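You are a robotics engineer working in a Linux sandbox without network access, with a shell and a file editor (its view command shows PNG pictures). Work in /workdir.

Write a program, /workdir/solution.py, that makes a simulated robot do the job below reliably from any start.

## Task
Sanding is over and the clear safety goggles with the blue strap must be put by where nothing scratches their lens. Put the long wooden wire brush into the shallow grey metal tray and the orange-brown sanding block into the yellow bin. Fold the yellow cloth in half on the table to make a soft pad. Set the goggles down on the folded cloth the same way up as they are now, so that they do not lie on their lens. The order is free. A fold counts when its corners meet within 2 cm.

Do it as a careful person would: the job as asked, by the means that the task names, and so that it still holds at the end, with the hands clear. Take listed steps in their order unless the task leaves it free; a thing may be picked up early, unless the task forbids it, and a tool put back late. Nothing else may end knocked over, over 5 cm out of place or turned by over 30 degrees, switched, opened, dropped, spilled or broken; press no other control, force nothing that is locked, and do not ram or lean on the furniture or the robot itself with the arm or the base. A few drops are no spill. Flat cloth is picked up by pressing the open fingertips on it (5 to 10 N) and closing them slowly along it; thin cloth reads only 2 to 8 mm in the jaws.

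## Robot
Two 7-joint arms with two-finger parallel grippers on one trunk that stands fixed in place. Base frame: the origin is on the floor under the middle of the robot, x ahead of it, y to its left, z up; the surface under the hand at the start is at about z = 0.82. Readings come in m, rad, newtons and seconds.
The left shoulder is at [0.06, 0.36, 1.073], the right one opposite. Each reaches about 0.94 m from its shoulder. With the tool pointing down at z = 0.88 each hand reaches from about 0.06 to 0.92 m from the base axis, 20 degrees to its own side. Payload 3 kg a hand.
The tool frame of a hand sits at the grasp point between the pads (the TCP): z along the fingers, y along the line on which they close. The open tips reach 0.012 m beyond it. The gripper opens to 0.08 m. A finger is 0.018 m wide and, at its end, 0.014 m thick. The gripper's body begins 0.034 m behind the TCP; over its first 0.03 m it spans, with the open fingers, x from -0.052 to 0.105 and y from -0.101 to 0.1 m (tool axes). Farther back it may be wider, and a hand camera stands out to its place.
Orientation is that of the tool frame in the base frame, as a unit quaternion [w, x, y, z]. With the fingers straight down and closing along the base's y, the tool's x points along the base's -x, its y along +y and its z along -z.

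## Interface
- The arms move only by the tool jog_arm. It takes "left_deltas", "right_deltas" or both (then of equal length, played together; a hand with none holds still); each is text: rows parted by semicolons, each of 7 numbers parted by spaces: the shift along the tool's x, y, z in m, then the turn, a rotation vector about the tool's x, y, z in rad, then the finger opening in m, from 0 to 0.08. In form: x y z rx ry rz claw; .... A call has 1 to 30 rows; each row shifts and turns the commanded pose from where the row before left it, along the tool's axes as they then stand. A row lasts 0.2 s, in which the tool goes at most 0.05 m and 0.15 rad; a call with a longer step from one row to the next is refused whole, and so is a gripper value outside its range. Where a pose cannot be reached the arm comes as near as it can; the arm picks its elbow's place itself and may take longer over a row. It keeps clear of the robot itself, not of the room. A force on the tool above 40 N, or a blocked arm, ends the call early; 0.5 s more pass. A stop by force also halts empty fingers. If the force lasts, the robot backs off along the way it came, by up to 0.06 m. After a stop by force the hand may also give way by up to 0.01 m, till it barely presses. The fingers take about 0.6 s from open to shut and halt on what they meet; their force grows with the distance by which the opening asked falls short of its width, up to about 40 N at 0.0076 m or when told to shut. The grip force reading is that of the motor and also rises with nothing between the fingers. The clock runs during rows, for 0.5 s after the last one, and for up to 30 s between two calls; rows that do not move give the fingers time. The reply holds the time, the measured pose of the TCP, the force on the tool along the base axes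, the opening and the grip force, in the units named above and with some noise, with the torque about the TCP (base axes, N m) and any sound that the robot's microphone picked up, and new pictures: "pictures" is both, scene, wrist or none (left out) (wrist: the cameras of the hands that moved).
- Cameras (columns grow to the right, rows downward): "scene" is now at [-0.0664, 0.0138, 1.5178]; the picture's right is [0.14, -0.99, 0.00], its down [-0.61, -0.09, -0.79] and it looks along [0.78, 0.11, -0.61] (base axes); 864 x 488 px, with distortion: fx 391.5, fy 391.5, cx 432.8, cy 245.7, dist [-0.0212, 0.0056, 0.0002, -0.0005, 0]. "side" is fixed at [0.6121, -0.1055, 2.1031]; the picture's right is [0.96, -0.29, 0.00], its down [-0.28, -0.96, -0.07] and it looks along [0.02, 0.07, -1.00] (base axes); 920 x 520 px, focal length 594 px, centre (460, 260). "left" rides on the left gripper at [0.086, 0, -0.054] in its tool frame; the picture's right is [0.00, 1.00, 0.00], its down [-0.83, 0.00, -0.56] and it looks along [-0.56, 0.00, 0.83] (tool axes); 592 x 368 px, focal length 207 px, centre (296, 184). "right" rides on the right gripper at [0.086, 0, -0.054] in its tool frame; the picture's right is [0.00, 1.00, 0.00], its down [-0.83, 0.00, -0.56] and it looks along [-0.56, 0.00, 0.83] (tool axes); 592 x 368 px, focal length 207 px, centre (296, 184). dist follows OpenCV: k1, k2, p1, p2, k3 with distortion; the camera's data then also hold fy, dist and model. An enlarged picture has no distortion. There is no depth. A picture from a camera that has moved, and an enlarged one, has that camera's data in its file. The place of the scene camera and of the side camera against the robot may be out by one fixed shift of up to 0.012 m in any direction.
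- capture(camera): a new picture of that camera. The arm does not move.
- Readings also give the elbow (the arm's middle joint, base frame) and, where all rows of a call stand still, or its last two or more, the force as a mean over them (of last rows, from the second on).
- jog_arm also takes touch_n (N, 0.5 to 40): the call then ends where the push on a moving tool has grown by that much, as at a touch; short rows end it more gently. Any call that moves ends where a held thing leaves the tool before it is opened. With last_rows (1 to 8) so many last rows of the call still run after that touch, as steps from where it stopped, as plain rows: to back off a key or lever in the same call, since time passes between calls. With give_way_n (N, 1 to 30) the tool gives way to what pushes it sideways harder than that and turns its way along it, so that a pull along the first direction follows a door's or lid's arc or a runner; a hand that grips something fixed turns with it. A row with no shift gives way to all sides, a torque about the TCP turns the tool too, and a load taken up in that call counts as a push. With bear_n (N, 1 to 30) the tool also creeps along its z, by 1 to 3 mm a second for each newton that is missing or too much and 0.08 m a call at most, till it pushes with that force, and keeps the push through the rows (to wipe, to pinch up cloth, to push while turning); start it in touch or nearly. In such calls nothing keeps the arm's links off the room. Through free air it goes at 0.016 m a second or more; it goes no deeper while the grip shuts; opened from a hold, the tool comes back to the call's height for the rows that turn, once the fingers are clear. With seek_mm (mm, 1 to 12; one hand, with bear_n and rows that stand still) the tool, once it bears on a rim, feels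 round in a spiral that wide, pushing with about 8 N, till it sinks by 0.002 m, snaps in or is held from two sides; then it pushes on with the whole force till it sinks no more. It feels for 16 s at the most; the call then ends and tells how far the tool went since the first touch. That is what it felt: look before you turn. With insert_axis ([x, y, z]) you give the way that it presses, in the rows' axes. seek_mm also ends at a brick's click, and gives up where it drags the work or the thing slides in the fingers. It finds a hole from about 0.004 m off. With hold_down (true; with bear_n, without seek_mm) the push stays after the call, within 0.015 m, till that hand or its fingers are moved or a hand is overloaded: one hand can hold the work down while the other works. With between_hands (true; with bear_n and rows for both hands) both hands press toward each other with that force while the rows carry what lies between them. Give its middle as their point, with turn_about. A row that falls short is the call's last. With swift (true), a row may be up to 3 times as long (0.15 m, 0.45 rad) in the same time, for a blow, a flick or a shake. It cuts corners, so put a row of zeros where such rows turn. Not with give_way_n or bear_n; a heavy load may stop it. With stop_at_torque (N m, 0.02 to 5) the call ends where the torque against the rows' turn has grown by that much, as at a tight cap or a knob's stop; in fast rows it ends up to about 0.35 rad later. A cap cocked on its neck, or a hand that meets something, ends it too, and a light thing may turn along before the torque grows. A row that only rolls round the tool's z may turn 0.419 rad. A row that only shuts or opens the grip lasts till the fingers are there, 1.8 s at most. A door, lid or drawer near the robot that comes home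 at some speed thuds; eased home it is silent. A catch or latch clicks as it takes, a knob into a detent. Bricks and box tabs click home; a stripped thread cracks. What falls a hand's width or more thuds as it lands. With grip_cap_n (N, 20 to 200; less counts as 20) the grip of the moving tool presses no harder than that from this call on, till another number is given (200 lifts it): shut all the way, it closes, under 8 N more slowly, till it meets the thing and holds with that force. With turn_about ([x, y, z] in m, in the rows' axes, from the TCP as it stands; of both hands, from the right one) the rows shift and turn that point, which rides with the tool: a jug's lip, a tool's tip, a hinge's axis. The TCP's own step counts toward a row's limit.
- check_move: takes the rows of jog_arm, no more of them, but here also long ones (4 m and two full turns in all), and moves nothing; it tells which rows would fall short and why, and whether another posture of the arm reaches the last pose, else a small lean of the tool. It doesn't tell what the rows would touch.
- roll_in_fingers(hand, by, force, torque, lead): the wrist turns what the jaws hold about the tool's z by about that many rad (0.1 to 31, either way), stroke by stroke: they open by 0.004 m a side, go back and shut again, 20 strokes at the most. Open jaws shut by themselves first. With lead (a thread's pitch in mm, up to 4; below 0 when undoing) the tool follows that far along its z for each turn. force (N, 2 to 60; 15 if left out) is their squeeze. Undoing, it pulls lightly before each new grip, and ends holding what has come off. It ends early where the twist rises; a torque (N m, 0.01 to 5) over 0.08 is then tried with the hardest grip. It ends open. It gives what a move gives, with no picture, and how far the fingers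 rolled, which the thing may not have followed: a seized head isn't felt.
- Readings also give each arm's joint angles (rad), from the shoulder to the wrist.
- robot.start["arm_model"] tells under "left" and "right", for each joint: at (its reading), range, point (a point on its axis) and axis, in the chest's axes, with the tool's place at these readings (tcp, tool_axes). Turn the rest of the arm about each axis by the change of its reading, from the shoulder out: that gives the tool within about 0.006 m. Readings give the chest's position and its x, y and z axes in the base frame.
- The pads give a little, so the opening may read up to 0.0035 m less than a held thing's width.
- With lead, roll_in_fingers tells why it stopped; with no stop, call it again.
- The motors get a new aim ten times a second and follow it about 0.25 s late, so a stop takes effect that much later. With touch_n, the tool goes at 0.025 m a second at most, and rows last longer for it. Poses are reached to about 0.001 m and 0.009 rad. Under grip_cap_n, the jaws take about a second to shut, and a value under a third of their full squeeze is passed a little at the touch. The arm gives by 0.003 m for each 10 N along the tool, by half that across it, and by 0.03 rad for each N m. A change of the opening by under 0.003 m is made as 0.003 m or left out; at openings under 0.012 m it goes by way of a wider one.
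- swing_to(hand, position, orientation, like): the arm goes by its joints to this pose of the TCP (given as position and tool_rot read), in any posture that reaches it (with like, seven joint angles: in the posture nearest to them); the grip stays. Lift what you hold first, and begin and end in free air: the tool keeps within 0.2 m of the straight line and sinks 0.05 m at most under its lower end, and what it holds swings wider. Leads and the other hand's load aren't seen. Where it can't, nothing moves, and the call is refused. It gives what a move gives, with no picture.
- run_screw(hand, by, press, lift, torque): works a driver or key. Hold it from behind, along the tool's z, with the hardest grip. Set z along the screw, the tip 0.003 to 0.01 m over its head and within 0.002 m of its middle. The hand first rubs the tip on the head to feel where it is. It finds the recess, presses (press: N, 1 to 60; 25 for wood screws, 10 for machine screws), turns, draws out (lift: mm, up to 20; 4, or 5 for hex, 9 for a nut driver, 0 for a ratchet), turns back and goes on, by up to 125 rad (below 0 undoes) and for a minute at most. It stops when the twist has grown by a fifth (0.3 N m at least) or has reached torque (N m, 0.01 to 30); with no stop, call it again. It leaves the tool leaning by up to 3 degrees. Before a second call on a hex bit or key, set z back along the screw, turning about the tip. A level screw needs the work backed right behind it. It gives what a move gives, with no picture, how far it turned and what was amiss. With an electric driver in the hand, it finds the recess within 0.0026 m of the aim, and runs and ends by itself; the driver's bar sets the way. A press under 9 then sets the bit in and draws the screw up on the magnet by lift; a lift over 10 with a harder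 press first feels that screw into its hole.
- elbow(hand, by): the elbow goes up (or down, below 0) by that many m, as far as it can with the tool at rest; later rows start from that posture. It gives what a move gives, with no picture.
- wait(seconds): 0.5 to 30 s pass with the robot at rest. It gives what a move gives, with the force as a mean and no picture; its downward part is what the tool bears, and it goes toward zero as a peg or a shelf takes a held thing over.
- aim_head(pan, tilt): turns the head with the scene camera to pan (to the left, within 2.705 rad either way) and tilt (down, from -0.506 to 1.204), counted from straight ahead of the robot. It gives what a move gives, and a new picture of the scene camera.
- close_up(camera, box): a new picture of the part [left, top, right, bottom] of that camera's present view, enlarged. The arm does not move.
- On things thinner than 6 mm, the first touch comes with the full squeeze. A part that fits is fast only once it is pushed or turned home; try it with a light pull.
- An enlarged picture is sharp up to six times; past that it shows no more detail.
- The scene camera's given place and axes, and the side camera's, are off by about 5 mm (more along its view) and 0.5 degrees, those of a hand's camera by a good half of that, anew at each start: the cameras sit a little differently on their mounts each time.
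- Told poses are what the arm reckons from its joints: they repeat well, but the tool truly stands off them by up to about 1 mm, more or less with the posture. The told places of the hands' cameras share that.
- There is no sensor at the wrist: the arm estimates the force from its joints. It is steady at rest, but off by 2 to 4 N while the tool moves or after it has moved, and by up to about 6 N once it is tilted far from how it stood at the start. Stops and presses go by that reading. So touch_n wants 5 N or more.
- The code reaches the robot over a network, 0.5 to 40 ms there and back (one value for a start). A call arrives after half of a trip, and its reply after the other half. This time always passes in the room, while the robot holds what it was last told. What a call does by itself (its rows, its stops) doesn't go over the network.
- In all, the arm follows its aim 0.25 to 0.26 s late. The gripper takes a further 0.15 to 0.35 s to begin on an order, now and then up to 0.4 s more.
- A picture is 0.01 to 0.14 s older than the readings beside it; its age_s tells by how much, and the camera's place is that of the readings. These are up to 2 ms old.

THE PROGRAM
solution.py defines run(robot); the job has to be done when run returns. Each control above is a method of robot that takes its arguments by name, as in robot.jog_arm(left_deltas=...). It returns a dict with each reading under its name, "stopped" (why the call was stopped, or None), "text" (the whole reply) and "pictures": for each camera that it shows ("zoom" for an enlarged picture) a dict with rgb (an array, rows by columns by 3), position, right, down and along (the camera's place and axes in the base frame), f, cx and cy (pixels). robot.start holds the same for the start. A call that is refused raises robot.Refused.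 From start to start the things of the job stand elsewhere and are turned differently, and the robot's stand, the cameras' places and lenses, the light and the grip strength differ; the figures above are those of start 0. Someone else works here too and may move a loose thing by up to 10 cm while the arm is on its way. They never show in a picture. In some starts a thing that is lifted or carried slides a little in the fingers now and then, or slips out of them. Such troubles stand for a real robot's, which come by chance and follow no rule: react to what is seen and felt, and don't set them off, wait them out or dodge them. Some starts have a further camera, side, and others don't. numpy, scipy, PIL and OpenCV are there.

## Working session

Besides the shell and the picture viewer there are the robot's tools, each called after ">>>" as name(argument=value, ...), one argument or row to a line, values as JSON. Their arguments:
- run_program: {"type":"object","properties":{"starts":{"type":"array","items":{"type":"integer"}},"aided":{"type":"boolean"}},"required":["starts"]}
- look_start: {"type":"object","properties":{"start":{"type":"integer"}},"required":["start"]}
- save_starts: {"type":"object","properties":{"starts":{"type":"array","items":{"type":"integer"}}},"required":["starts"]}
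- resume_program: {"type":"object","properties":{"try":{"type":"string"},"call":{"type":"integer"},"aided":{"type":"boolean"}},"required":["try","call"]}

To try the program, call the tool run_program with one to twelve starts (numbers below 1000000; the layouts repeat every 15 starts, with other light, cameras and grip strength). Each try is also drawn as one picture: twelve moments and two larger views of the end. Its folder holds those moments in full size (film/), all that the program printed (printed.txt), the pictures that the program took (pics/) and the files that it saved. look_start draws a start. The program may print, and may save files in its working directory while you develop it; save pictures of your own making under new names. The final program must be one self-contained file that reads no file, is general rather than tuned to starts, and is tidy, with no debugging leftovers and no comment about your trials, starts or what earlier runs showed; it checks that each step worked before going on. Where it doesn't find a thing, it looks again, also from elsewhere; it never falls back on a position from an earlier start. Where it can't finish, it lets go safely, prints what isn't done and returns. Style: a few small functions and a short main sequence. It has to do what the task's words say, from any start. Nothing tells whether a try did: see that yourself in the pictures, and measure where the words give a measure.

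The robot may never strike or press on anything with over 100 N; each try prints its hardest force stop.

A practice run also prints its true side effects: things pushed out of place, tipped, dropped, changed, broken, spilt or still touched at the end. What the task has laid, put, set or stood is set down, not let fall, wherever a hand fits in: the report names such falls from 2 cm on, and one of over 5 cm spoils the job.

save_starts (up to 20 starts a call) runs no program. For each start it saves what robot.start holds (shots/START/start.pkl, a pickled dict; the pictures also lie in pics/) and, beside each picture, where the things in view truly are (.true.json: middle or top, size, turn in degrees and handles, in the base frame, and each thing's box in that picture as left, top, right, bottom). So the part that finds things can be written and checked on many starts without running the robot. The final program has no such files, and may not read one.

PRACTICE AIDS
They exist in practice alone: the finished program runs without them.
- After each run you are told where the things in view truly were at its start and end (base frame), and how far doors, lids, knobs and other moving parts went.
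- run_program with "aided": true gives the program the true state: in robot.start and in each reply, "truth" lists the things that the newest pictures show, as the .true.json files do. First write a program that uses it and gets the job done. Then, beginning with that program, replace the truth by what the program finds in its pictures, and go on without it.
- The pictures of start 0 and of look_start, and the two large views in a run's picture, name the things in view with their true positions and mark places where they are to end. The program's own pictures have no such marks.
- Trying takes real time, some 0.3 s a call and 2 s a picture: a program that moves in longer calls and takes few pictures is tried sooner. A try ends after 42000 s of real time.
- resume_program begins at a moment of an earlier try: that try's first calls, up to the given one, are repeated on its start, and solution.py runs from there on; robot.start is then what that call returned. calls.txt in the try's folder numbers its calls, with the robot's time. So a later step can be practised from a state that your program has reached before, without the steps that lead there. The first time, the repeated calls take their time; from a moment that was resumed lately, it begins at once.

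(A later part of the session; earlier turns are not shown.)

```bash
cd /workdir && cat > dev/lg.sh <<'E'
# usage: lg.sh run [from] [to]  compact log
sed -E 's/ j\[[^]]*\]//g; s/the force on the tool changed.*/TOUCH/; s/ tilt (0|1|None) z .*//; s/\. / /g; s/\.\]/]/g; s/ +/ /g' /workdir/runs/$1*/log.txt | awk -v a=${2:-0} -v b=${3:-999} '{n=$0; sub(/^\[ */,"",n); n=n+0; if(n>=a&&n<=b)print}' | cut -c1-175
E
sh dev/lg.sh 013_start28 | grep -v -e ' view left$' -e ' view right$'
```

```text
[ 1 1.4] lx4 439 240 1220 ypr -0 -10 -0 w80.0 F[0, -1, -1] | rx4 460 -270 1220 ypr -0 -10 0 w80.0 F[0, 1, 1] 
[ 3 1.4] fit cloth 0.96 r0.34 [547 -18] 88 err [-2 0] -2
[ 3 1.4] fit cloth 0.96 r0.34 [548 -17] -1 err [-1 1] -1
[ 3 1.4] fit bin 0.72 r0.34 [ 867 -425] 70 err [-13 2] -5
[ 3 1.4] fit tray 0.73 r0.34 [ 500 -393] 90 err [-0 1] 0
[ 3 1.4] fit block 0.85 r0.34 [914 -83] 122 err [ 6 -2] -1
[ 3 1.4] fit block 0.71 r0.34 [917 -75] 127 err [9 6] 4
[ 3 1.4] fit brush 0.82 r0.34 [870 237] 166 err [ 2 -2] 0
[ 3 1.4] fit goggles 0.82 r0.34 [554 278] 141 err [-2 -3] 2
[ 3 1.4] plan_taking cost 2.1 right s-15 900 -88 872 ypr 18 -35 0 r0.697 RELAY 0.1s
[ 4 16.7] lx10 441 561 1202 ypr -35 0 0 w80.0 F[-1, -1, -1] 
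[ 5 20.6] rx16 899 -88 1000 ypr 18 -35 -0 w80.0 F[-2, 2, 1] 
[ 6 20.6] fit block 0.89 r0.12 [910 -78] 123 err [2 3] 0
[ 6 20.6] plan_taking cost 1.2 right s-15 896 -83 872 ypr 18 -35 0 r0.695 RELAY 0.1s
[ 7 22.3] rx2 895 -83 1002 ypr 18 -35 0 w12.6 F[0, 1, -1] 
[ 8 27.8] ** MOVED sanding block [0.908, -0.081, 0.837] -> [0.901, -0.18, 0.837] -56.0 0
[ 8 27.8] rx25 894 -83 885 ypr 18 -35 0 w12.6 F[1, 2, 3] {'touch_n': 8} 
[ 9 30.9] rx13 897 -82 861 ypr 18 -35 0 w12.6 F[2, 2, 1] {'touch_n': 6} 
[ 10 35.1] rx18 809 -98 860 ypr 18 -35 0 w12.6 F[2, 2, 0] 
[ 11 37.0] rx7 808 -98 990 ypr 18 -35 0 w12.6 F[1, 0, -1] 
[ 11 37.0] drag done ['block']
[ 12 37.0] fit block 0.82 r0.12 [ 904 -179] 125 err [3 1] 1
[ 12 37.0] plan_taking cost 5.8 right s24 890 -160 847 ypr 125 40 -10 r0.709 RELAY 0.4s
[ 13 44.0] rx30 823 -176 977 ypr 125 40 -10 w12.6 F[0, 1, 0] 
[ 14 45.2] rx3 890 -159 976 ypr 125 40 -10 w12.6 F[-2, 0, 1] 
[ 15 45.2] fit block 0.86 r0.12 [ 903 -183] 124 err [ 2 -3] 0
[ 15 45.2] plan_taking cost 1.0 right s-15 888 -186 872 ypr 12 -25 0 r0.681 RELAY 0.1s
[ 16 52.0] rx30 725 -219 1002 ypr 11 -25 -0 w12.6 F[2, 1, 1] 
[ 17 53.7] rx6 888 -185 1002 ypr 12 -25 -0 w12.6 F[2, 0, 1] 
[ 18 53.7] fit bin 0.37 r0.12 [ 872 -418] 73 err [-8 9] -2
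[ 18 53.7] fit block 0.93 r0.12 [ 903 -178] 124 err [2 2] -0
[ 18 53.7] plan_taking cost 6.0 right s36 883 -148 847 ypr 124 40 -10 r0.709 RELAY 0.4s
[ 19 61.8] rx30 752 -182 977 ypr 124 40 -10 w12.6 F[-1, 3, 1] 
[ 20 63.4] rx5 884 -149 977 ypr 124 40 -10 w12.6 F[-1, 0, 1] 
[ 21 63.4] fit block 0.94 r0.12 [ 903 -183] 124 err [ 2 -3] -0
[ 21 63.4] plan_taking cost 1.0 right s-15 888 -186 872 ypr 12 -25 0 r0.681 RELAY 0.1s
[ 22 70.2] rx30 725 -220 1002 ypr 12 -25 -0 w12.6 F[-2, 1, 0] 
[ 23 71.9] rx6 888 -186 1001 ypr 12 -25 -0 w12.6 F[-1, 1, 0] 
[ 24 71.9] fit bin 0.37 r0.12 [ 872 -418] 73 err [-8 9] -2
[ 24 71.9] fit block 0.91 r0.12 [ 905 -177] 123 err [4 3] -1
[ 24 71.9] plan_taking cost 0.3 right s-15 890 -180 872 ypr 12 -25 0 r0.684 RELAY 0.1s
[ 25 74.0] rx2 890 -180 1002 ypr 12 -25 -0 w12.6 F[1, 0, 0] 
[ 26 79.5] rx25 890 -179 884 ypr 12 -25 -0 w12.6 F[1, 0, 1] {'touch_n': 8} 
[ 27 82.2] rx13 890 -180 870 ypr 12 -25 0 w12.6 F[-1, 2, 2] {'touch_n': 6} stopped in row 11 (right hand): TOUCH
[ 28 86.3] ** MOVED sanding block [0.901, -0.18, 0.837] -> [0.813, -0.186, 0.837] -56.0 0
[ 28 86.3] rx18 801 -186 870 ypr 12 -25 -0 w12.6 F[1, 1, 6] 
[ 29 88.2] rx7 800 -187 995 ypr 12 -25 0 w12.6 F[1, 1, -1] 
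[ 29 88.2] drag done ['block']
[ 30 88.2] fit bin 0.44 r0.12 [ 843 -402] 75 err [-37 25] -0
[ 30 88.2] fit block 0.90 r0.12 [ 821 -182] 123 err [9 5] -1
[ 30 88.2] plan_taking cost 3.7 right s36 801 -152 843 ypr -57 0 0 r0.682 0.2s
[ 31 93.8] rx18 802 -152 973 ypr -57 0 -0 w12.6 F[1, 0, -1] 
[ 32 93.8] fit block 1.01 r0.12 [ 815 -188] 124 err [ 3 -1] -0
[ 32 93.8] plan_taking cost 2.9 right s36 795 -158 843 ypr -56 0 0 r0.675 0.2s
[ 33 95.7] rx2 795 -158 973 ypr -56 0 0 w80.0 F[0, 3, 0] 
[ 34 101.8] rx28 795 -158 844 ypr -57 0 0 w80.0 F[1, 0, 1] {'touch_n': 8} 
[ 35 101.8] (bottom view)
[ 36 103.6] rx2 795 -158 844 ypr -57 -0 -0 w65.9 F[1, 0, 1] {'grip_cap_n': 200} 
[ 36 103.6] take done ['block']
[ 36 103.6] plan_putting cost 3.2 right s36 877 -467 851 ypr 70 0 -10 r0.703 0.0s
[ 37 110.4] rx30 878 -468 976 ypr 70 -0 -10 w65.9 F[-2, 0, 0] 
[ 38 110.4] view right HELD block at [-34 -1 5] yaw 0 tilt 10
[ 38 110.4] fit bin 0.62 r0.12 [ 880 -427] 76 err [ 0 -0] 1
[ 39 110.4] view left HELD block at [-35 -1 5] yaw 0 tilt 10
[ 39 110.4] plan_putting cost 3.2 right s36 877 -467 851 ypr 70 0 -10 r0.703 0.0s
[ 40 117.5] rx23 876 -467 871 ypr 70 0 -10 w65.9 F[1, 1, 2] {'touch_n': 8} 
[ 41 120.6] rx13 876 -467 853 ypr 70 -0 -10 w65.9 F[-1, 0, 1] {'touch_n': 5} stopped in row 13 (right hand): TOUCH
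[ 42 121.7] rx2 876 -467 853 ypr 70 -0 -10 w80.0 F[-1, 0, 0] 
[ 43 123.6] rx7 878 -467 980 ypr 70 -0 -10 w80.0 F[0, 1, -1] 
[ 43 123.6] put done ['right']
[ 44 123.6] fit block 0.83 r0.12 [ 895 -422] -111 err [ 6 12] -1 tilt 7 z [0.824, 0.868]
[ 44 123.6] fit bin 0.77 r0.12 [ 876 -428] 74 err [-0 -2] -1
[ 44 123.6] put_away done ['block']
[ 44 123.6] plan_taking cost 2.2 left s27 845 244 845 ypr -14 -15 0 r0.657 0.1s
[ 45 128.5] rx16 440 -620 1200 ypr 35 -0 -0 w80.0 F[1, 1, -1] 
[ 46 132.2] lx16 845 244 975 ypr -13 -15 0 w80.0 F[0, -2, -2] 
[ 47 132.2] fit brush 0.80 r0.12 [864 239] 166 err [-4 0] -0
[ 47 132.2] plan_taking cost 1.5 left s27 839 246 845 ypr -14 -15 0 r0.651 0.1s
[ 48 133.5] lx2 839 246 975 ypr -14 -15 -0 w60.1 F[2, -3, -1] 
[ 49 139.6] lx28 837 247 846 ypr -14 -15 -0 w60.1 F[0, -2, 1] {'touch_n': 8} 
[ 50 139.6] (bottom view)
[ 51 141.0] lx2 837 247 846 ypr -14 -15 -0 w27.9 F[0, -2, 1] {'grip_cap_n': 200} 
[ 51 141.0] take done ['brush']
[ 51 141.0] plan_putting cost 1.8 left s27 489 -368 849 ypr -66 -15 0 r0.709 0.0s
[ 52 147.0] lx27 488 -368 948 ypr -66 -15 0 w27.9 F[0, -1, -2] 
[ 53 147.0] view left HELD brush at [-32 -0 7] yaw -0 tilt 0
[ 53 147.0] fit tray 0.35 r0.12 [ 498 -392] 91 err [-2 2] 1
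[ 54 147.0] view right HELD brush at [-31 0 6] yaw -0 tilt 0
[ 54 147.0] plan_putting cost 1.8 left s27 489 -368 849 ypr -66 -15 0 r0.709 0.0s
[ 55 148.7] lx2 490 -368 911 ypr -66 -15 0 w27.9 F[0, -2, -2] 
[ 56 151.2] lx10 489 -368 869 ypr -66 -15 -0 w27.9 F[1, -2, 1] {'touch_n': 8} 
[ 57 152.8] lx13 489 -369 866 ypr -66 -15 -0 w27.5 F[1, -2, 1] {'touch_n': 5} stopped in row 5 (left hand): TOUCH
[ 58 154.1] lx2 489 -369 866 ypr -66 -15 -0 w60.5 F[1, -2, 1] 
[ 59 155.8] lx6 489 -369 979 ypr -66 -15 -0 w60.5 F[0, -2, -1] 
[ 59 155.8] put done ['left']
[ 60 155.8] fit brush 0.65 r0.12 [ 498 -396] 113 err [-4 3] -1
[ 60 155.8] fit tray 0.53 r0.12 [ 499 -391] 90 err [-1 3] 0
[ 60 155.8] put_away done ['brush']
[ 61 161.4] lx21 442 239 1221 ypr -1 -10 0 w60.5 F[0, -2, -1] | rx21 460 -270 1220 ypr -0 -10 0 w80.0 F[0, 0, 0] 
[ 63 161.4] fit bin 0.79 r0.12 [ 868 -422] 70 err [-8 4] -5
[ 63 161.4] fit bin 0.64 r0.12 [ 863 -422] 71 err [-13 4] -4
[ 63 161.4] fit brush 0.86 r0.12 [ 505 -399] 114 err [3 0] 0
[ 63 161.4] fit goggles 0.86 r0.12 [554 278] 140 err [-2 -3] 1
[ 63 161.4] fit goggles 0.57 r0.12 [554 272] 128 err [-2 -9] -11
[ 63 161.4] fit block 0.72 r0.12 [ 911 -442] -109 err [22 -8] 1 tilt 7 z [0.824, 0.868]
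[ 63 161.4] fit tray 0.42 r0.12 [ 453 -347] -0 err [-47 47] 90
[ 63 161.4] fit tray 0.88 r0.12 [ 501 -393] 90 err [1 1] 0
[ 63 161.4] fit cloth 0.99 r0.12 [546 -18] -2 err [-3 0] -2
[ 63 161.4] fit cloth 0.99 r0.12 [548 -17] -2 err [-1 1] -2
[ 64 169.2] lx15 553 89 978 ypr -92 0 0 w60.5 F[1, 0, 0] | rx15 545 -122 977 ypr 88 -0 -0 w60.1 F[-2, 2, 0] 
[ 65 169.2] corners [[683.0, 106.0], [424.0, 116.0]] err [[-3.0, -0.0], [1.0, 3.0]]
[ 66 169.2] corners [[680.0, -155.0], [417.0, -145.0]] err [[-3.0, -0.0], [-2.0, 3.0]]
[ 67 170.6] lx4 554 85 911 ypr -91 -0 -0 w60.5 F[0, 0, 0] | rx4 549 -126 911 ypr 89 0 0 w60.1 F[-1, 0, 0] 
[ 68 174.4] lx16 553 86 836 ypr -91 0 -0 w60.5 F[0, 0, 0] | rx16 549 -126 838 ypr 89 0 0 w60.1 F[0, 0, 3] {'touch_n': 8} 
[ 69 176.4] lx5 554 86 834 ypr -91 0 0 w59.6 F[0, 0, 7] | rx5 549 -126 834 ypr 89 0 0 w60.1 F[-1, 3, 5] {'bear_n': 8} 
[ 70 179.1] lx11 554 86 834 ypr -91 0 0 w6.3 F[-1, 0, 9] | rx11 550 -126 834 ypr 89 -0 0 w2.5 F[1, 1, 6] {'bear_n': 8, 'grip_cap_n': 200} 
[ 71 179.1] corners [[658.0, 109.0], [454.0, 117.0]] err [[-3.0, 3.0], [0.0, 4.0]]
[ 72 179.1] corners [[656.0, -154.0], [446.0, -146.0]] err [[-1.0, 1.0], [-2.0, 1.0]]
[ 72 179.1] pinch done []
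[ 73 183.3] ** MOVED polishing cloth [0.551, -0.018, 0.822] -> [0.443, -0.017, 0.9] None None
[ 73 183.3] lx18 444 89 962 ypr -91 0 -0 w2.5 F[1, -2, -2] | rx18 438 -122 962 ypr 89 0 0 w2.5 F[0, 1, -1] 
[ 74 184.2] lx2 443 89 962 ypr -91 0 -0 w2.5 F[1, -2, -2] | rx2 438 -122 962 ypr 89 0 0 w2.5 F[1, 1, -1] 
[ 75 189.5] ** MOVED polishing cloth [0.441, -0.017, 0.9] -> [0.595, -0.021, 0.825] None None
[ 75 189.5] lx24 643 84 846 ypr -91 -0 0 w2.5 F[0, -1, 0] | rx24 639 -128 846 ypr 89 -0 -0 w2.5 F[-1, 0, -1] 
[ 76 191.5] lx2 644 84 846 ypr -91 -0 0 w49.6 F[0, -2, -1] | rx2 639 -128 846 ypr 89 -0 -0 w50.2 F[0, 0, -1] 
[ 77 193.2] lx6 644 84 982 ypr -91 0 -0 w49.6 F[0, -2, -3] | rx6 639 -127 980 ypr 89 0 0 w50.2 F[-3, 1, -1] 
[ 78 196.8] lx15 439 239 1218 ypr 0 -10 -0 w49.6 F[0, -2, 0] | rx15 459 -270 1220 ypr -0 -10 0 w50.2 F[-3, -1, 1] 
[ 80 196.8] fit bin 0.79 r0.12 [ 866 -421] 70 err [-10 5] -5
[ 80 196.8] fit bin 0.63 r0.12 [ 880 -428] 71 err [ 4 -2] -4
[ 80 196.8] fit brush 0.85 r0.12 [ 505 -398] 114 err [3 1] 0
[ 80 196.8] fit goggles 0.86 r0.12 [554 278] 139 err [-2 -3] 0
[ 80 196.8] fit goggles 0.57 r0.12 [556 272] 127 err [-0 -9] -12
[ 80 196.8] fit block 0.73 r0.12 [ 911 -442] -113 err [22 -8] -3 tilt 7 z [0.824, 0.868]
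[ 80 196.8] fit tray 0.45 r0.12 [ 453 -347] -0 err [-47 47] 90
[ 80 196.8] fit tray 0.86 r0.12 [ 501 -393] 90 err [1 1] 0
[ 80 196.8] fit pad 0.93 r0.34 [600 -20] -2 err [3 1] -2
[ 80 196.8] fit pad 0.95 r0.34 [600 -19] 179 err [3 2] -1
[ 80 196.8] fold done []
[ 80 196.8] plan_taking cost 0.0 left s0 590 322 886 ypr -39 0 0 r0.444 0.0s
[ 81 205.5] rx10 440 -620 1201 ypr 35 0 -0 w50.2 F[-1, 0, -1] 
[ 82 207.8] lx9 590 323 1016 ypr -39 0 0 w49.6 F[0, -1, -1] 
[ 83 207.8] fit goggles 0.88 r0.12 [554 283] 138 err [-2 2] -1
[ 83 207.8] plan_taking cost -0.7 left s0 593 325 886 ypr -42 0 0 r0.447 0.0s
[ 84 209.2] lx2 593 325 1016 ypr -42 -0 -0 w69.5 F[0, -2, -1] 
[ 85 215.4] lx28 592 325 886 ypr -42 -0 -0 w69.5 F[0, -1, 0] {'touch_n': 8} 
[ 86 215.4] (bottom view)
[ 87 217.3] lx2 592 325 887 ypr -42 0 -0 w43.7 F[0, 0, 0] {'grip_cap_n': 20} 
[ 87 217.3] take done ['goggles']
[ 87 217.3] plan_putting cost 0.0 left s0 602 38 890 ypr -1 0 0 r0.543 0.0s
[ 88 218.9] lx11 596 223 919 ypr -28 0 0 w19.7 F[2, -1, -1] stopped in row 4 (left hand): the held thing left the tool; the commanded pose is now the 
[ 88 218.9] put TROUBLE stopped in row 4 (left hand): the held thing left the tool; the commanded pose is now the measured one
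[ 88 218.9] plan_putting cost 0.1 left s0 605 250 886 ypr -120 0 0 r0.469 0.1s
[ 89 222.3] lx14 606 250 916 ypr -120 -0 -0 w0.0 F[1, -2, 0] 
[ 89 222.3] put TROUBLE the goggles slipped out
[ 90 223.9] lx21 606 249 904 ypr -120 -0 -0 w0.0 F[1, -2, 0] {'touch_n': 6} stopped in row 6 (left hand): TOUCH
[ 91 225.4] ** MOVED safety goggles [0.547, 0.25, 0.857] -> [0.52, 0.263, 0.857] 149.0 1
[ 91 225.4] lx2 605 250 904 ypr -120 0 -0 w79.8 F[2, -2, 2] 
[ 92 227.4] lx7 605 250 1034 ypr -120 -0 -0 w80.0 F[0, -1, -2] 
[ 92 227.4] let_go done []
[ 93 231.5] lx18 440 240 1220 ypr 0 -10 -0 w80.0 F[0, -2, -2] | rx18 460 -270 1219 ypr -0 -10 -0 w50.2 F[1, -1, -1] 
[ 95 231.5] fit brush 0.84 r0.12 [ 504 -398] 114 err [2 1] 0
[ 95 231.5] fit bin 0.79 r0.12 [ 867 -422] 70 err [-9 4] -5
[ 95 231.5] fit bin 0.65 r0.12 [ 879 -428] 71 err [ 3 -2] -4
[ 95 231.5] fit block 0.77 r0.12 [ 909 -442] -111 err [20 -8] -1 tilt 7 z [0.824, 0.868]
[ 95 231.5] fit tray 0.43 r0.12 [ 453 -349] 0 err [-47 45] -90
[ 95 231.5] fit tray 0.85 r0.12 [ 501 -393] 90 err [1 1] 0
[ 95 231.5] fit goggles 0.82 r0.12 [519 260] 147 err [-1 -3] -2
[ 95 231.5] fit goggles 0.55 r0.12 [519 255] 137 err [-1 -8] -12
[ 95 231.5] fit pad 0.96 r0.12 [600 -20] 178 err [3 1] -2
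[ 95 231.5] fit pad 0.98 r0.12 [600 -19] 179 err [3 2] -1
[ 95 231.5] plan_taking cost 0.0 left s0 550 308 886 ypr -33 0 0 r0.405 0.0s
[ 96 238.4] rx10 439 -620 1199 ypr 34 -0 0 w50.2 F[0, 2, 0] 
[ 97 240.5] lx8 551 308 1017 ypr -33 -0 0 w80.0 F[-1, 0, -1] 
[ 98 240.5] fit goggles 0.87 r0.12 [519 265] 148 err [-1 2] -1
[ 98 240.5] plan_taking cost -0.7 left s0 549 314 886 ypr -32 0 0 r0.403 0.0s
[ 99 242.4] lx2 549 313 1016 ypr -32 0 0 w69.9 F[0, -2, -2] 
[100 248.6] lx28 549 314 887 ypr -32 0 0 w69.9 F[0, -1, 1] {'touch_n': 8} 
[101 248.6] (bottom view)
[102 250.7] lx2 549 314 887 ypr -32 0 -0 w43.7 F[1, -1, 1] {'grip_cap_n': 20} 
[102 250.7] take done ['goggles']
[102 250.7] plan_putting cost 0.0 left s0 602 38 890 ypr -1 0 0 r0.543 0.0s
[103 253.4] lx11 602 38 920 ypr -1 -0 -0 w43.7 F[0, 0, -3] 
[104 253.4] view left HELD goggles at [ 0 -58 29] yaw 0 tilt 1
[104 253.4] fit pad 0.33 r0.12 [620 -22] -176 err [23 -1] 4
[105 253.4] view right HELD goggles at [ 0 -58 29] yaw 0 tilt 1
[105 253.4] fit pad 0.51 r0.12 [593 -19] -177 err [-4 2] 3
[105 253.4] plan_putting cost 0.0 left s0 590 38 890 ypr 3 0 0 r0.533 0.0s
[106 255.2] lx3 590 38 920 ypr 3 -0 0 w43.7 F[0, -1, -1] 
[107 256.5] lx4 590 38 909 ypr 3 0 -0 w43.7 F[1, -1, -1] {'touch_n': 8} 
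[108 259.4] lx12 590 39 888 ypr 3 0 -0 w43.7 F[-1, -1, 1] {'touch_n': 5} 
[109 261.0] lx2 590 39 888 ypr 3 0 -0 w69.7 F[-1, -1, 0] 
[110 262.9] lx7 590 38 1021 ypr 3 -0 0 w69.7 F[1, -2, -4] 
[110 262.9] put done ['left']
[111 262.9] fit goggles 0.79 r0.12 [592 -21] -177 err [-0 -2] -0
[111 262.9] fit pad 0.66 r0.12 [606 -20] 177 err [ 1 -2] -3
[111 262.9] put_away done ['goggles']
[112 266.4] lx11 440 241 1218 ypr 0 -10 -0 w69.7 F[1, -2, -2] | rx11 461 -270 1220 ypr -0 -10 -0 w50.2 F[0, 2, 0] 
[114 266.4] fit block 0.73 r0.12 [ 910 -443] -112 err [21 -9] -2 tilt 7 z [0.824, 0.868]
[114 266.4] fit brush 0.85 r0.12 [ 505 -400] 114 err [ 3 -1] 0
[114 266.4] fit tray 0.44 r0.12 [ 454 -348] 0 err [-46 46] -90
[114 266.4] fit tray 0.89 r0.12 [ 501 -393] 90 err [1 1] 0
[114 266.4] fit goggles 0.79 r0.12 [592 -21] 180 err [-0 -2] -3
[114 266.4] fit goggles 0.54 r0.12 [592 -23] -174 err [ 1 -4] 3
[114 266.4] fit pad 0.55 r0.12 [609 -21] 177 err [ 4 -3] -3
[114 266.4] fit pad 0.60 r0.12 [604 -23] -179 err [-1 -5] 1
[114 266.4] fit bin 0.79 r0.12 [ 868 -422] 70 err [-8 4] -5
[114 266.4] fit bin 0.65 r0.12 [ 878 -428] 71 err [ 2 -2] -4
```

```bash
cd /workdir; wc -l dev/p*.py dev/devlog.py; cat dev/p1_shapes.py dev/p2_see.py
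```

```text
   93 dev/p1_shapes.py
  132 dev/p2_see.py
  141 dev/p3_move.py
  104 dev/p4_plan.py
  126 dev/p5_bench.py
  180 dev/p6_job.py
  105 dev/p7_cloth.py
   16 dev/p8_main.py
   87 dev/devlog.py
  984 total
"""Brush into the tray, block into the bin, cloth folded in half, goggles onto the cloth.

Things are found by fitting their outlines to the hand cameras' pictures. Grips and set-downs
are chosen against a height map of the bench, and each step is checked with a new look.
A thing's place is (x, y, yaw); a hand's pose is (x, y, z, yaw, roll, pitch).
"""
import itertools
from collections import namedtuple

import cv2
import numpy as np
from scipy.ndimage import maximum_filter
from scipy.spatial.transform import Rotation

HANDS = ("left", "right")
SIDE = {"left": 1, "right": -1}
OTHER = {"left": "right", "right": "left"}
TABLE = 0.82
OPEN = 0.08


class Trouble(Exception):
    """A step did not go as planned."""


# ---------------------------------------------------------------- shapes

def combos(*values):
    return np.array(list(itertools.product(*values)), float)


def slab(x, y, bottom, top):
    return combos((-x, x), (-y, y), (bottom, top))


def walls(outline, bottom=None):
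    """Upright panels that hang from a line of points, down to the bench or by a given depth."""
    top = np.array(outline, float)
    foot = top * [1, 1, 0] if bottom is None else top - [0, 0, bottom]
    return [np.r_[top[i:i + 2], foot[i:i + 2]] for i in range(len(top) - 1)]


def mirrored(half):
    return [(-x, y, z) for x, y, z in half[::-1]] + list(half)


BLOCK = [np.r_[slab(0.054, 0.032, 0.004, 0.027), slab(0.047, 0.025, 0.027, 0.035)]]
BRUSH = [np.r_[slab(0.115, 0.014, 0.026, 0.034), slab(0.111, 0.01, 0.022, 0.038)]]
TRAY_RIM = mirrored([(0, 0.0835, 0.035), (0.1285, 0.0835, 0.035), (0.1285, -0.0835, 0.035), (0, -0.0835, 0.035)])
BIN = walls(mirrored([(0, 0.11, 0.1), (0.075, 0.11, 0.1), (0.075, -0.055, 0.1), (0.075, -0.073, 0.083),
                      (0.075, -0.092, 0.067), (0.075, -0.11, 0.05), (0, -0.11, 0.05)]))
STRAP = walls(mirrored([(0.016, 0.078, 0.026), (0.044, 0.069, 0.029), (0.066, 0.052, 0.034),
                        (0.079, 0.026, 0.042), (0.079, -0.002, 0.0485)]), 0.02)
FRAME = [np.array(mirrored([(0.035, -0.032, 0.077), (0.035, -0.078, 0.077)]))] + [
    combos((side * 0.035, side * 0.08), (-0.07, -0.005), (0, 0.074)) for side in (-1, 1)]
CLOTH = [slab(0.13, 0.13, 0, 0.002)]
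PAD = [slab(0.0625, 0.13, 0, 0.006)]

# The parts that show the colour, their extra thickness, the parts that are in the hand's way,
# the turn after which the thing looks the same, and the overlap that counts as having seen it.
Shape = namedtuple("Shape", "colour coloured thickness solid period least_fit")
SHAPES = {
    "brush": Shape("wood", BRUSH, 0, BRUSH, np.pi, 0.5),
    "block": Shape("orange", BLOCK, 0, BLOCK, np.pi, 0.5),
    "goggles": Shape("blue", STRAP, 0.0021, STRAP + FRAME, 2 * np.pi, 0.53),
    "tray": Shape("bright line", walls(TRAY_RIM, 0.001), 0.003, walls(TRAY_RIM), np.pi, 0.45),
    "bin": Shape("deep yellow", [np.vstack(BIN)], 0, BIN, 2 * np.pi, 0.65),
    "cloth": Shape("yellow", CLOTH, 0, CLOTH, np.pi / 2, 0.7),
    "pad": Shape("yellow", PAD, 0, PAD, np.pi, 0.45),
}


def turned(points, yaw):
    c, s = np.cos(yaw), np.sin(yaw)
    return np.asarray(points) @ np.array([[c, s, 0], [-s, c, 0], [0, 0, 1]])


def placed(points, place):
    return turned(points, place[2]) + [place[0], place[1], TABLE]


def wrapped(angle, period=2 * np.pi):
    return (angle + period / 2) % period - period / 2


def fill(image, points, value=1):
    hull = cv2.convexHull(np.round(np.clip(points, -3000, 3000) * 8).astype(np.int32))
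    cv2.fillConvexPoly(image, hull, value, shift=3)


def grown(image, cells):
    return cv2.dilate(image, cv2.getStructuringElement(cv2.MORPH_ELLIPSE, (2 * cells + 1,) * 2))


# ---------------------------------------------------------------- seeing

COLOURS = {  # ranges of hue (degrees from yellow toward red), chroma and lightness, against the bench's grey
    "wood": ((19, 55), (0.12, 0.38), (0.45, 9)),
    "orange": ((25, 55), (0.33, 0.95), (0.25, 9)),
    "yellow": ((-10, 23), (0.42, 1.0), (-0.3, 9)),
    "deep yellow": ((-10, 30), (0.92, 9), (-9, 9)),
    "blue": ((175, 245), (0.17, 9), (-9, 9)),
}


def tints(rgb):
    red, green, blue = np.log(cv2.GaussianBlur(rgb.astype(np.float32), (0, 0), 0.6) + 8).transpose(2, 0, 1)
    return np.dstack([red - green, green - blue, red])


def grey_of(picture):
    """The camera's colour cast and exposure, from its darker neutral pixels."""
    pixels = tints(picture["rgb"])
    neutral = (np.hypot(pixels[..., 0], pixels[..., 1]) < 0.45) & (picture["rgb"].max(2) < 245)
    return np.percentile(pixels[neutral], 30, axis=0).astype(np.float32)


def between(values, limits, softness):
    return np.clip(np.minimum(values - limits[0], limits[1] - values) / softness + 0.5, 0, 1)


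class View:
    """One undistorted picture, with the parts blanked that the hands and their loads hide."""

    def __init__(self, picture, grey, hiding=()):
        self.eye = np.array(picture["position"], float)
        lens = [[picture["f"], 0, picture["cx"]], [0, picture["f"], picture["cy"]], [0, 0, 1]]
        self.camera = np.array(lens) @ np.array([picture["right"], picture["down"], picture["along"]])
        red, yellow, self.light = (tints(picture["rgb"]) - grey).transpose(2, 0, 1).copy()
        self.hue, self.chroma = (np.degrees(np.arctan2(red, yellow)) + 90) % 360 - 90, np.hypot(red, yellow)
        self.overexposed = between(picture["rgb"][..., 0].astype(np.float32), (243, 999), 12)
        hidden = np.zeros(red.shape, np.uint8)
        for part in hiding:
            rays = (part - self.eye) @ self.camera.T
            if rays[:, 2].max() > 0:
                fill(hidden, rays[:, :2] / np.maximum(rays[:, 2:], 0.005))
        self.clear = 1 - grown(hidden, 6).astype(np.float32)

    def likeness(self, colour):
        if colour == "bright line":
            ridge = cv2.morphologyEx(self.light, cv2.MORPH_TOPHAT, np.ones((7, 7)))
            return grown(between(ridge, (0.25, 9), 0.4) * between(self.chroma, (-1, 0.2), 0.1), 1) * self.clear
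        hue, chroma, light = COLOURS[colour]
        return (between(self.hue, (hue[0] - 28 * self.overexposed, hue[1]), 8) * between(self.chroma, chroma, min(chroma[0] / 2, 0.2))
                * between(self.light, light, 0.4) * self.clear)

    def from_above(self, image, corner, size, z, cell=0.001):
        """The image laid onto the level z, with columns along x and rows along y."""
        plane = np.c_[[cell, 0, 0], [0, cell, 0], np.r_[corner, z] - self.eye]
        return cv2.warpPerspective(image.astype(np.float32), self.camera @ plane, size,
                                   flags=cv2.WARP_INVERSE_MAP | cv2.INTER_LINEAR)

    def outline(self, parts, place, corner, size, z, cell, thickness=0.0):
        """How from_above shows these parts if they stand at this place."""
        image = np.zeros(size[::-1], np.uint8)
        for part in parts:
            rays = placed(part, place) - self.eye
            fill(image, (self.eye[:2] + rays[:, :2] * (z - self.eye[2]) / np.minimum(rays[:, 2:], -0.01) - corner) / cell)
        return grown(image, round(thickness / cell))


def half_span(view, shape, near, z):
    """How far the outline can reach from the thing's middle, as seen from above."""
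    rays = np.vstack([placed(np.vstack(shape.coloured), (*near, yaw)) for yaw in np.arange(0, 6.3, 0.4)]) - view.eye
    return min(np.abs(view.eye[:2] + rays[:, :2] * (z - view.eye[2]) / rays[:, 2:] - near).max() + 0.025, 0.35)


def search(view, shape, likeness, near, radius, z, cell=0.004):
    """Rough places within radius of near, with the best fitting ones first."""
    half, shift = int(half_span(view, shape, near, z) / cell), int(radius / cell)
    side = 2 * (half + shift) + 1
    colour, clear = (cv2.resize(view.from_above(image, near - (half + shift + 0.375) * cell, (4 * side,) * 2, z, cell / 4),
                                (side, side), interpolation=cv2.INTER_AREA) for image in (likeness, view.clear))
    yaws, overlaps = np.arange(0, shape.period, np.radians(5)), []
    for yaw in yaws:
        inside = np.float32(view.outline(shape.coloured, (*near, yaw), near - half * cell, (2 * half + 1,) * 2, z, cell, shape.thickness))
        union = cv2.matchTemplate(np.dstack([0.4 + 0.6 * clear, colour]), np.dstack([inside, grown(inside, 3) - inside]), cv2.TM_CCORR)
        overlaps.append(cv2.matchTemplate(colour, inside, cv2.TM_CCORR) / (union + 1))
    overlaps = np.array(overlaps)
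    peaks = np.argwhere(overlaps == maximum_filter(overlaps, (1, 15, 15)))
    turn, row, column = peaks[np.argsort(-overlaps[tuple(peaks.T)])[:1500]].T
    return np.c_[near + (np.c_[column, row] - shift) * cell, yaws[turn]]


def refine(view, shape, likeness, place, z, cell=0.001):
    """Nudges a place until the outline covers the most colour. Gives how well it fits (0 to 1) and the place."""
    half = int((half_span(view, shape, place[:2], z) + 0.02) / cell)
    corner, size = place[:2] - half * cell, (2 * half + 1,) * 2
    colour, clear = (view.from_above(image, corner, size, z, cell) for image in (likeness, view.clear))
    gain = colour - 0.3 * clear

    def outline(at, parts=shape.coloured):
        return view.outline(parts, at, corner, size, z, cell, shape.thickness)

    def covered(at):
        inside = outline(at)
        return cv2.mean(gain, inside)[0] * cv2.countNonZero(inside)

    best = covered(place)
    for step in (0.004, 0.002, 0.001, 0.0005):
        for _ in range(12):
            tries = place + step * np.r_[np.eye(3), -np.eye(3)] * [1, 1, 12]
            scores = [covered(at) for at in tries]
            if max(scores) <= best:
                break
            best, place = max(scores), tries[np.argmax(scores)]
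    purity = np.sum(colour * grown(outline(place), 4)) / (np.sum(colour * grown(outline(place), 18)) + 1)
    shown = [cv2.mean(colour + 0.25 * (1 - clear), outline(place, [part]))[0] for part in shape.coloured]
    return purity * np.mean(np.sqrt(np.abs(shown))) ** 2, place


def locate(view, name, near, radius, far_edge):
    """The best fit on the bench near a place: at the likeliest spots, each turned two ways."""
    shape = SHAPES[name]
    likeness, z = view.likeness(shape.colour), TABLE + np.vstack(shape.coloured)[:, 2].mean()
    fit, place = refine(view, shape, likeness, near, z)
    fits = [(fit + 0.03, place)]
    spots = search(view, shape, likeness, near[:2], radius, z)[:, :2]
    spots = spots[spots[:, 0] < far_edge]
    while len(spots) and len(fits) < 25 * radius:
        places = search(view, shape, likeness, spots[0], 0.06, z)
        rivals = places[abs(wrapped(places[:, 2] - places[0, 2], shape.period)) > shape.period / 4]
        fits += [refine(view, shape, likeness, place, z) for place in (places[0], *rivals[:1])]
        spots = spots[np.linalg.norm(spots - spots[0], axis=1) > 0.1]
    return max(((fit * (place[0] < far_edge - 0.02), place) for fit, place in fits), key=lambda fit: fit[0])
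```

```bash
cd /workdir; cat dev/p3_move.py dev/p4_plan.py
```

```text
# ---------------------------------------------------------------- moving

DOWN = np.diag([-1.0, 1.0, -1.0])
HOVER = np.array([0, 0, 0.13, 0, 0, 0])


def prism(section, half_width):
    return np.array([(x, y, z) for x, z in section for y in (-half_width, half_width)])


BODY = combos((-0.021, 0.021), (-0.101, 0.101), (-0.11, -0.034))
WRIST = slab(0.055, 0.055, -0.3, -0.11)
FITTINGS = [combos((-0.052, -0.031), (-0.016, 0.016), (-0.08, -0.043)),
            prism([(0.075, -0.061), (0.094, -0.049), (0.091, -0.085), (0.11, -0.072)], 0.014),
            prism([(0.028, -0.087), (0.08, -0.067), (0.028, -0.097), (0.08, -0.077)], 0.006)]


def fingers(opening):
    section = [(0, 0.012), (0.014, 0.012), (0, -0.034), (0.028, -0.034)]
    return [np.array([(x, side * (opening / 2 + y), z) for y, z in section for x in (-0.009, 0.009)]) for side in (-1, 1)]


def edge_points(boxes, spacing=0.009):
    return np.unique(np.vstack([np.linspace(box[i], box[i | bit], int(np.linalg.norm(box[i] - box[i | bit]) / spacing) + 2)
                                for box in boxes for i in range(8) for bit in (1, 2, 4) if not i & bit]).round(4), axis=0)


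def hand_points(opening):
    return edge_points([BODY] + FITTINGS + fingers(opening))


def box_points(name):
    """Points along the edges of the box round a thing, from the bench up."""
    points = np.vstack(SHAPES[name].solid)
    return edge_points([combos(*np.c_[points.min(0) * [1, 1, 0], points.max(0)])], 0.02)


def axes_of(poses):
    """Tool axes. At yaw 0 the camera is on the robot's side; pitch raises the camera."""
    return Rotation.from_euler("ZXY", poses[..., 3:]).as_matrix() @ DOWN


def shoulder(hand):
    return np.array([0.06, 0.36 * SIDE[hand], 1.073])


def twist(hand, poses):
    """How far the last joint is from the middle of its range."""
    out = poses[..., :2] - shoulder(hand)[:2]
    return wrapped(poses[..., 3] - np.arctan2(out[..., 1], out[..., 0]) + SIDE[hand] * np.pi / 4)


def unwound(hand, pose):
    out = pose[:2] - shoulder(hand)[:2]
    return np.r_[pose[:3], np.arctan2(out[1], out[0]) - SIDE[hand] * np.pi / 4 + twist(hand, pose), pose[4:]]


def stretch(hand, poses):
    """Distance from the shoulder to the wrist, which a straight arm makes 0.719."""
    fingers_way = axes_of(poses)[..., 2]
    flange = poses[..., :3] - 0.207 * fingers_way - shoulder(hand)
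    along = np.sum(flange * fingers_way, -1)
    return np.hypot(along, np.sqrt(np.sum(flange ** 2, -1) - along ** 2) - 0.088)


def route(hand, start, goal):
    """The poses on the way to a goal. Far moves and wide turns are made away from the back wall."""
    def drawn_in(pose):
        out = pose[:2] - shoulder(hand)[:2]
        return np.r_[shoulder(hand)[:2] + out * min(1, 0.68 / np.linalg.norm(out)), pose[2:]]

    middle = [start, goal] if close(start, goal, 0.15, 0.5) else [drawn_in(start), drawn_in(goal)]
    return np.array([unwound(hand, pose) for pose in (start, *middle, goal)])


class Arms:
    def __init__(self, robot):
        self.robot, self.state = robot, robot.start
        self.claw = dict.fromkeys(HANDS, OPEN)

    def pose(self, hand):
        w, x, y, z = self.state[hand + "_tool_rot"]
        turn = Rotation.from_quat([x, y, z, w]) * Rotation.from_matrix(DOWN)
        return unwound(hand, np.r_[self.state[hand + "_position"], turn.as_euler("ZXY")])

    def width(self, hand):
        return self.state[hand + "_grip_width"]

    def jog(self, rows, **options):
        """Plays each hand's rows. Gives the reason if they were stopped."""
        for first in range(0, len(next(iter(rows.values()))), 30):
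            texts = {hand + "_deltas": "; ".join(" ".join(f"{value:.5f}" for value in row) for row in rows[hand][first:first + 30])
                     for hand in rows}
            self.state = self.robot.jog_arm(**texts, **options)
            if self.state["stopped"]:
                return self.state["stopped"]

    def move(self, paths, step=0.04, **options):
        """Takes each hand through its poses in straight lines. Gives the reason if that was stopped."""
        ways = {hand: np.array([self.pose(hand)] + [unwound(hand, pose) for pose in path]) for hand, path in paths.items()}
        legs = np.abs([np.diff(way, axis=0) for way in ways.values()])
        counts = np.ceil(np.maximum(np.linalg.norm(legs[..., :3], axis=-1) / step, legs[..., 3:].sum(-1) / 0.14).max(0))
        rows = {}
        for hand, way in ways.items():
            poses = np.vstack([way[:1]] + [np.linspace(a, b, int(n) + 1)[1:] for a, b, n in zip(way, way[1:], counts)] + [way[-1:]])
            axes = Rotation.from_matrix(axes_of(poses))
            back = axes[:-1].inv()
            rows[hand] = np.c_[back.apply(np.diff(poses[:, :3], axis=0)), (back * axes[1:]).as_rotvec(), [self.claw[hand]] * len(back)]
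        return self.jog(rows, **options)

    def go(self, paths, step=0.04):
        """A move through free air, which has to arrive."""
        for _ in range(2):
            stopped = self.move(paths, step)
            if stopped:
                raise Trouble(stopped)
            if all(close(self.pose(hand), path[-1], 0.005, 0.06) for hand, path in paths.items()):
                return
            paths = {hand: path[-1:] for hand, path in paths.items()}
        raise Trouble("an arm did not get to its pose")

    def travel(self, goals):
        """Goes to poses above the bench, straight up first."""
        paths = {}
        for hand, goal in goals.items():
            start, goal = self.pose(hand), np.array(goal, float)
            if not close(start, goal, 0.005, 0.03):
                start[2] = max(start[2], min(goal[2], TABLE + 0.16))
                paths[hand] = route(hand, start, goal)
        if paths:
            self.go(paths)

    def grip(self, openings, **options):
        self.claw.update(openings)
        self.jog({hand: [[0] * 6 + [opening]] * 2 for hand, opening in openings.items()}, **options)


def close(pose, other, distance, angle):
    return np.linalg.norm(pose[:3] - other[:3]) < distance and np.abs(wrapped(pose[3:] - other[3:])).max() < angle


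# ---------------------------------------------------------------- choosing grips and spots

MAP_CORNER, MAP_SIZE, MAP_CELL = np.array([0.2, -1.0]), (550, 900), 0.002
CLEARANCES, CLEARANCE_COSTS = (0.014, 0.008, 0.004), np.array([[0], [1], [3]])  # room left round the hand

# Where a thing is gripped (across, height), the top of the gripped faces, how far along it the grip may lie,
# the jaws' opening, the widths that it may read, the squeeze, and how far the hand may pitch and roll.
Handle = namedtuple("Handle", "across height top along opening widths squeeze pitches rolls")
HANDLES = {
    "brush": Handle(0, 0.025, 0.038, np.linspace(-0.08, 0.08, 7), 0.06, (0.01, 0.043), 200, (-15, 0, 12, 24, 36, 48), (8, 16, 24)),
    "block": Handle(0, 0.023, 0.031, np.linspace(-0.036, 0.036, 7), OPEN, (0.028, 0.073), 200, (-12, 0, 10, 20, 30, 40, 50), (5, 10, 15, 20)),
    "goggles": Handle(-0.057, 0.066, 0.076, (0,), 0.07, (0.015, 0.055), 20, (0, 15, 30), (8,)),
}
FINGERTIPS = Handle(0, 0.05, 0.052, (-0.015, 0), 0.012, (0, 0), 200, (-35, -25, 25, 35, 45, 55), ())

# Where a thing goes: into or onto what, that one's inner half size and floor height, the thing's feet,
# how far over the edge they may seem to be, and the spots there to choose from.
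Goal = namedtuple("Goal", "name half_size floor feet slack spots")
GOALS = {
    "brush": Goal("tray", (0.127, 0.082), 0.004, slab(0.115, 0.014, 0, 0), 0.003,
                  combos((0,), (-0.03, 0, 0.03), np.radians((-24, -12, 0, 12, 24, 156, 168, 180, 192, 204)))),
    "block": Goal("bin", (0.072, 0.107), 0.004, slab(0.056, 0.034, 0, 0), 0.03,
                  np.r_[combos((-0.005, 0, 0.005), np.arange(-0.06, 0.01, 0.012), (0, np.pi)),
                        combos((0,), (-0.03, 0.03), (np.pi / 2, -np.pi / 2))]),
    "goggles": Goal("pad", (0.0625, 0.13), 0.004, np.array([(-0.04, -0.045, 0), (0.04, -0.045, 0), (0, 0.075, 0)]), 0.003,
                    combos((0,), (0,), (0, np.pi))),
}

Grip = namedtuple("Grip", "hand handle flip along pitch")
Plan = namedtuple("Plan", "cost grip pose spot")


def map_cells(points):
    cells = np.clip(((points[..., :2] - MAP_CORNER) / MAP_CELL + 0.5).astype(int), 0, np.array(MAP_SIZE) - 1)
    return cells[..., 1], cells[..., 0]


def height_map(things):
    heights = np.zeros(MAP_SIZE[::-1], np.float32)
    parts = [placed(part, place) for name, place in things.items() for part in SHAPES[name].solid]
    for part in sorted(parts, key=lambda part: part[:, 2].max()):
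        fill(heights, (part[:, :2] - MAP_CORNER) / MAP_CELL, part[:, 2].max())
    return heights


def margin(name, place, goal_place):
    """How far inside its goal's edges a thing's feet are."""
    feet = turned(placed(GOALS[name].feet, place) - [*goal_place[:2], 0], -goal_place[2])
    return np.min(GOALS[name].half_size - np.abs(feet[:, :2]))


def goal_spots(name, goal_place):
    """Rows of (x, y, yaw, floor height, cost)."""
    goal = GOALS[name]
    places = [np.r_[placed([*spot[:2], 0], goal_place)[:2], goal_place[2] + spot[2]] for spot in goal.spots]
    margins = np.array([margin(name, place, goal_place) for place in places])
    return np.c_[places, [goal.floor] * len(places), np.maximum(0.018 - margins, 0) / 0.005][margins > 0.007]


def hand_poses(grip, spots):
    """The hand's poses, at each roll, for a thing at these spots, with what each costs by itself."""
    handle = grip.handle
    rolls = np.radians(np.r_[0, handle.rolls, np.negative(handle.rolls)])
    spots, roll = np.repeat(spots, len(rolls), 0), np.tile(rolls, len(spots))
    x, y, yaw, floor, cost = spots.T
    poses = np.c_[x + grip.along * np.cos(yaw) - handle.across * np.sin(yaw), y + grip.along * np.sin(yaw) + handle.across * np.cos(yaw),
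                  TABLE + floor + handle.height, yaw + grip.flip, roll, np.full(len(x), grip.pitch)]
    reach = np.maximum(stretch(grip.hand, poses), stretch(grip.hand, poses + HOVER))
    cost = cost + (roll / 0.22) ** 2 + np.maximum(reach - 0.69, 0) / 0.015 + np.maximum(abs(twist(grip.hand, poses)) - 2, 0)
    usable = (reach < 0.714) & (abs(twist(grip.hand, poses)) < 2.55)
    return poses[usable], cost[usable], spots[usable]


def rises(poses, points, maps):
    """How far each pose has to be raised to clear each of the height maps."""
    points = poses[:, None, :3] + points @ axes_of(poses).transpose(0, 2, 1)
    cells = map_cells(points)
    return np.maximum([(heights[cells] - points[..., 2]).max(1, initial=0) for heights in maps], 0)


def best_pose(grip, spots, maps, points, failed, taking):
    """The cheapest way for this grip to take a thing from a spot, or to set it down at one of several."""
    handle = grip.handle
    poses, cost, spots = hand_poses(grip, spots)
    if not len(poses):
        return Plan(np.inf, grip, None, None)
    for pose in failed:
        cost = cost + 4 * (np.abs(wrapped(poses - pose)[:, [0, 1, 3, 4, 5]] * [15, 15, 1, 1, 1]).max(1) < 0.15)
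    rise = rises(poses, points, maps)
    higher_tip = handle.height - 0.012 + handle.widths[1] / 2 * np.abs(np.sin(poses[:, 4]))
    most_rise = handle.top - 0.003 - higher_tip if taking else 0.042
    cost = np.where(rise <= most_rise, cost + CLEARANCE_COSTS + rise / 0.004, np.inf)
    level, best = np.unravel_index(np.argmin(cost), cost.shape)
    return Plan(cost[level, best], grip, poses[best] + [0, 0, rise[level, best], 0, 0, 0], spots[best])


def grips_of(handle):
    return [Grip(*grip) for grip in itertools.product(HANDS, [handle], (0, np.pi), handle.along, np.radians(handle.pitches))]


def awkwardness(grip):
    return (grip.along / 0.06) ** 2 + (grip.pitch / 0.6) ** 2
```

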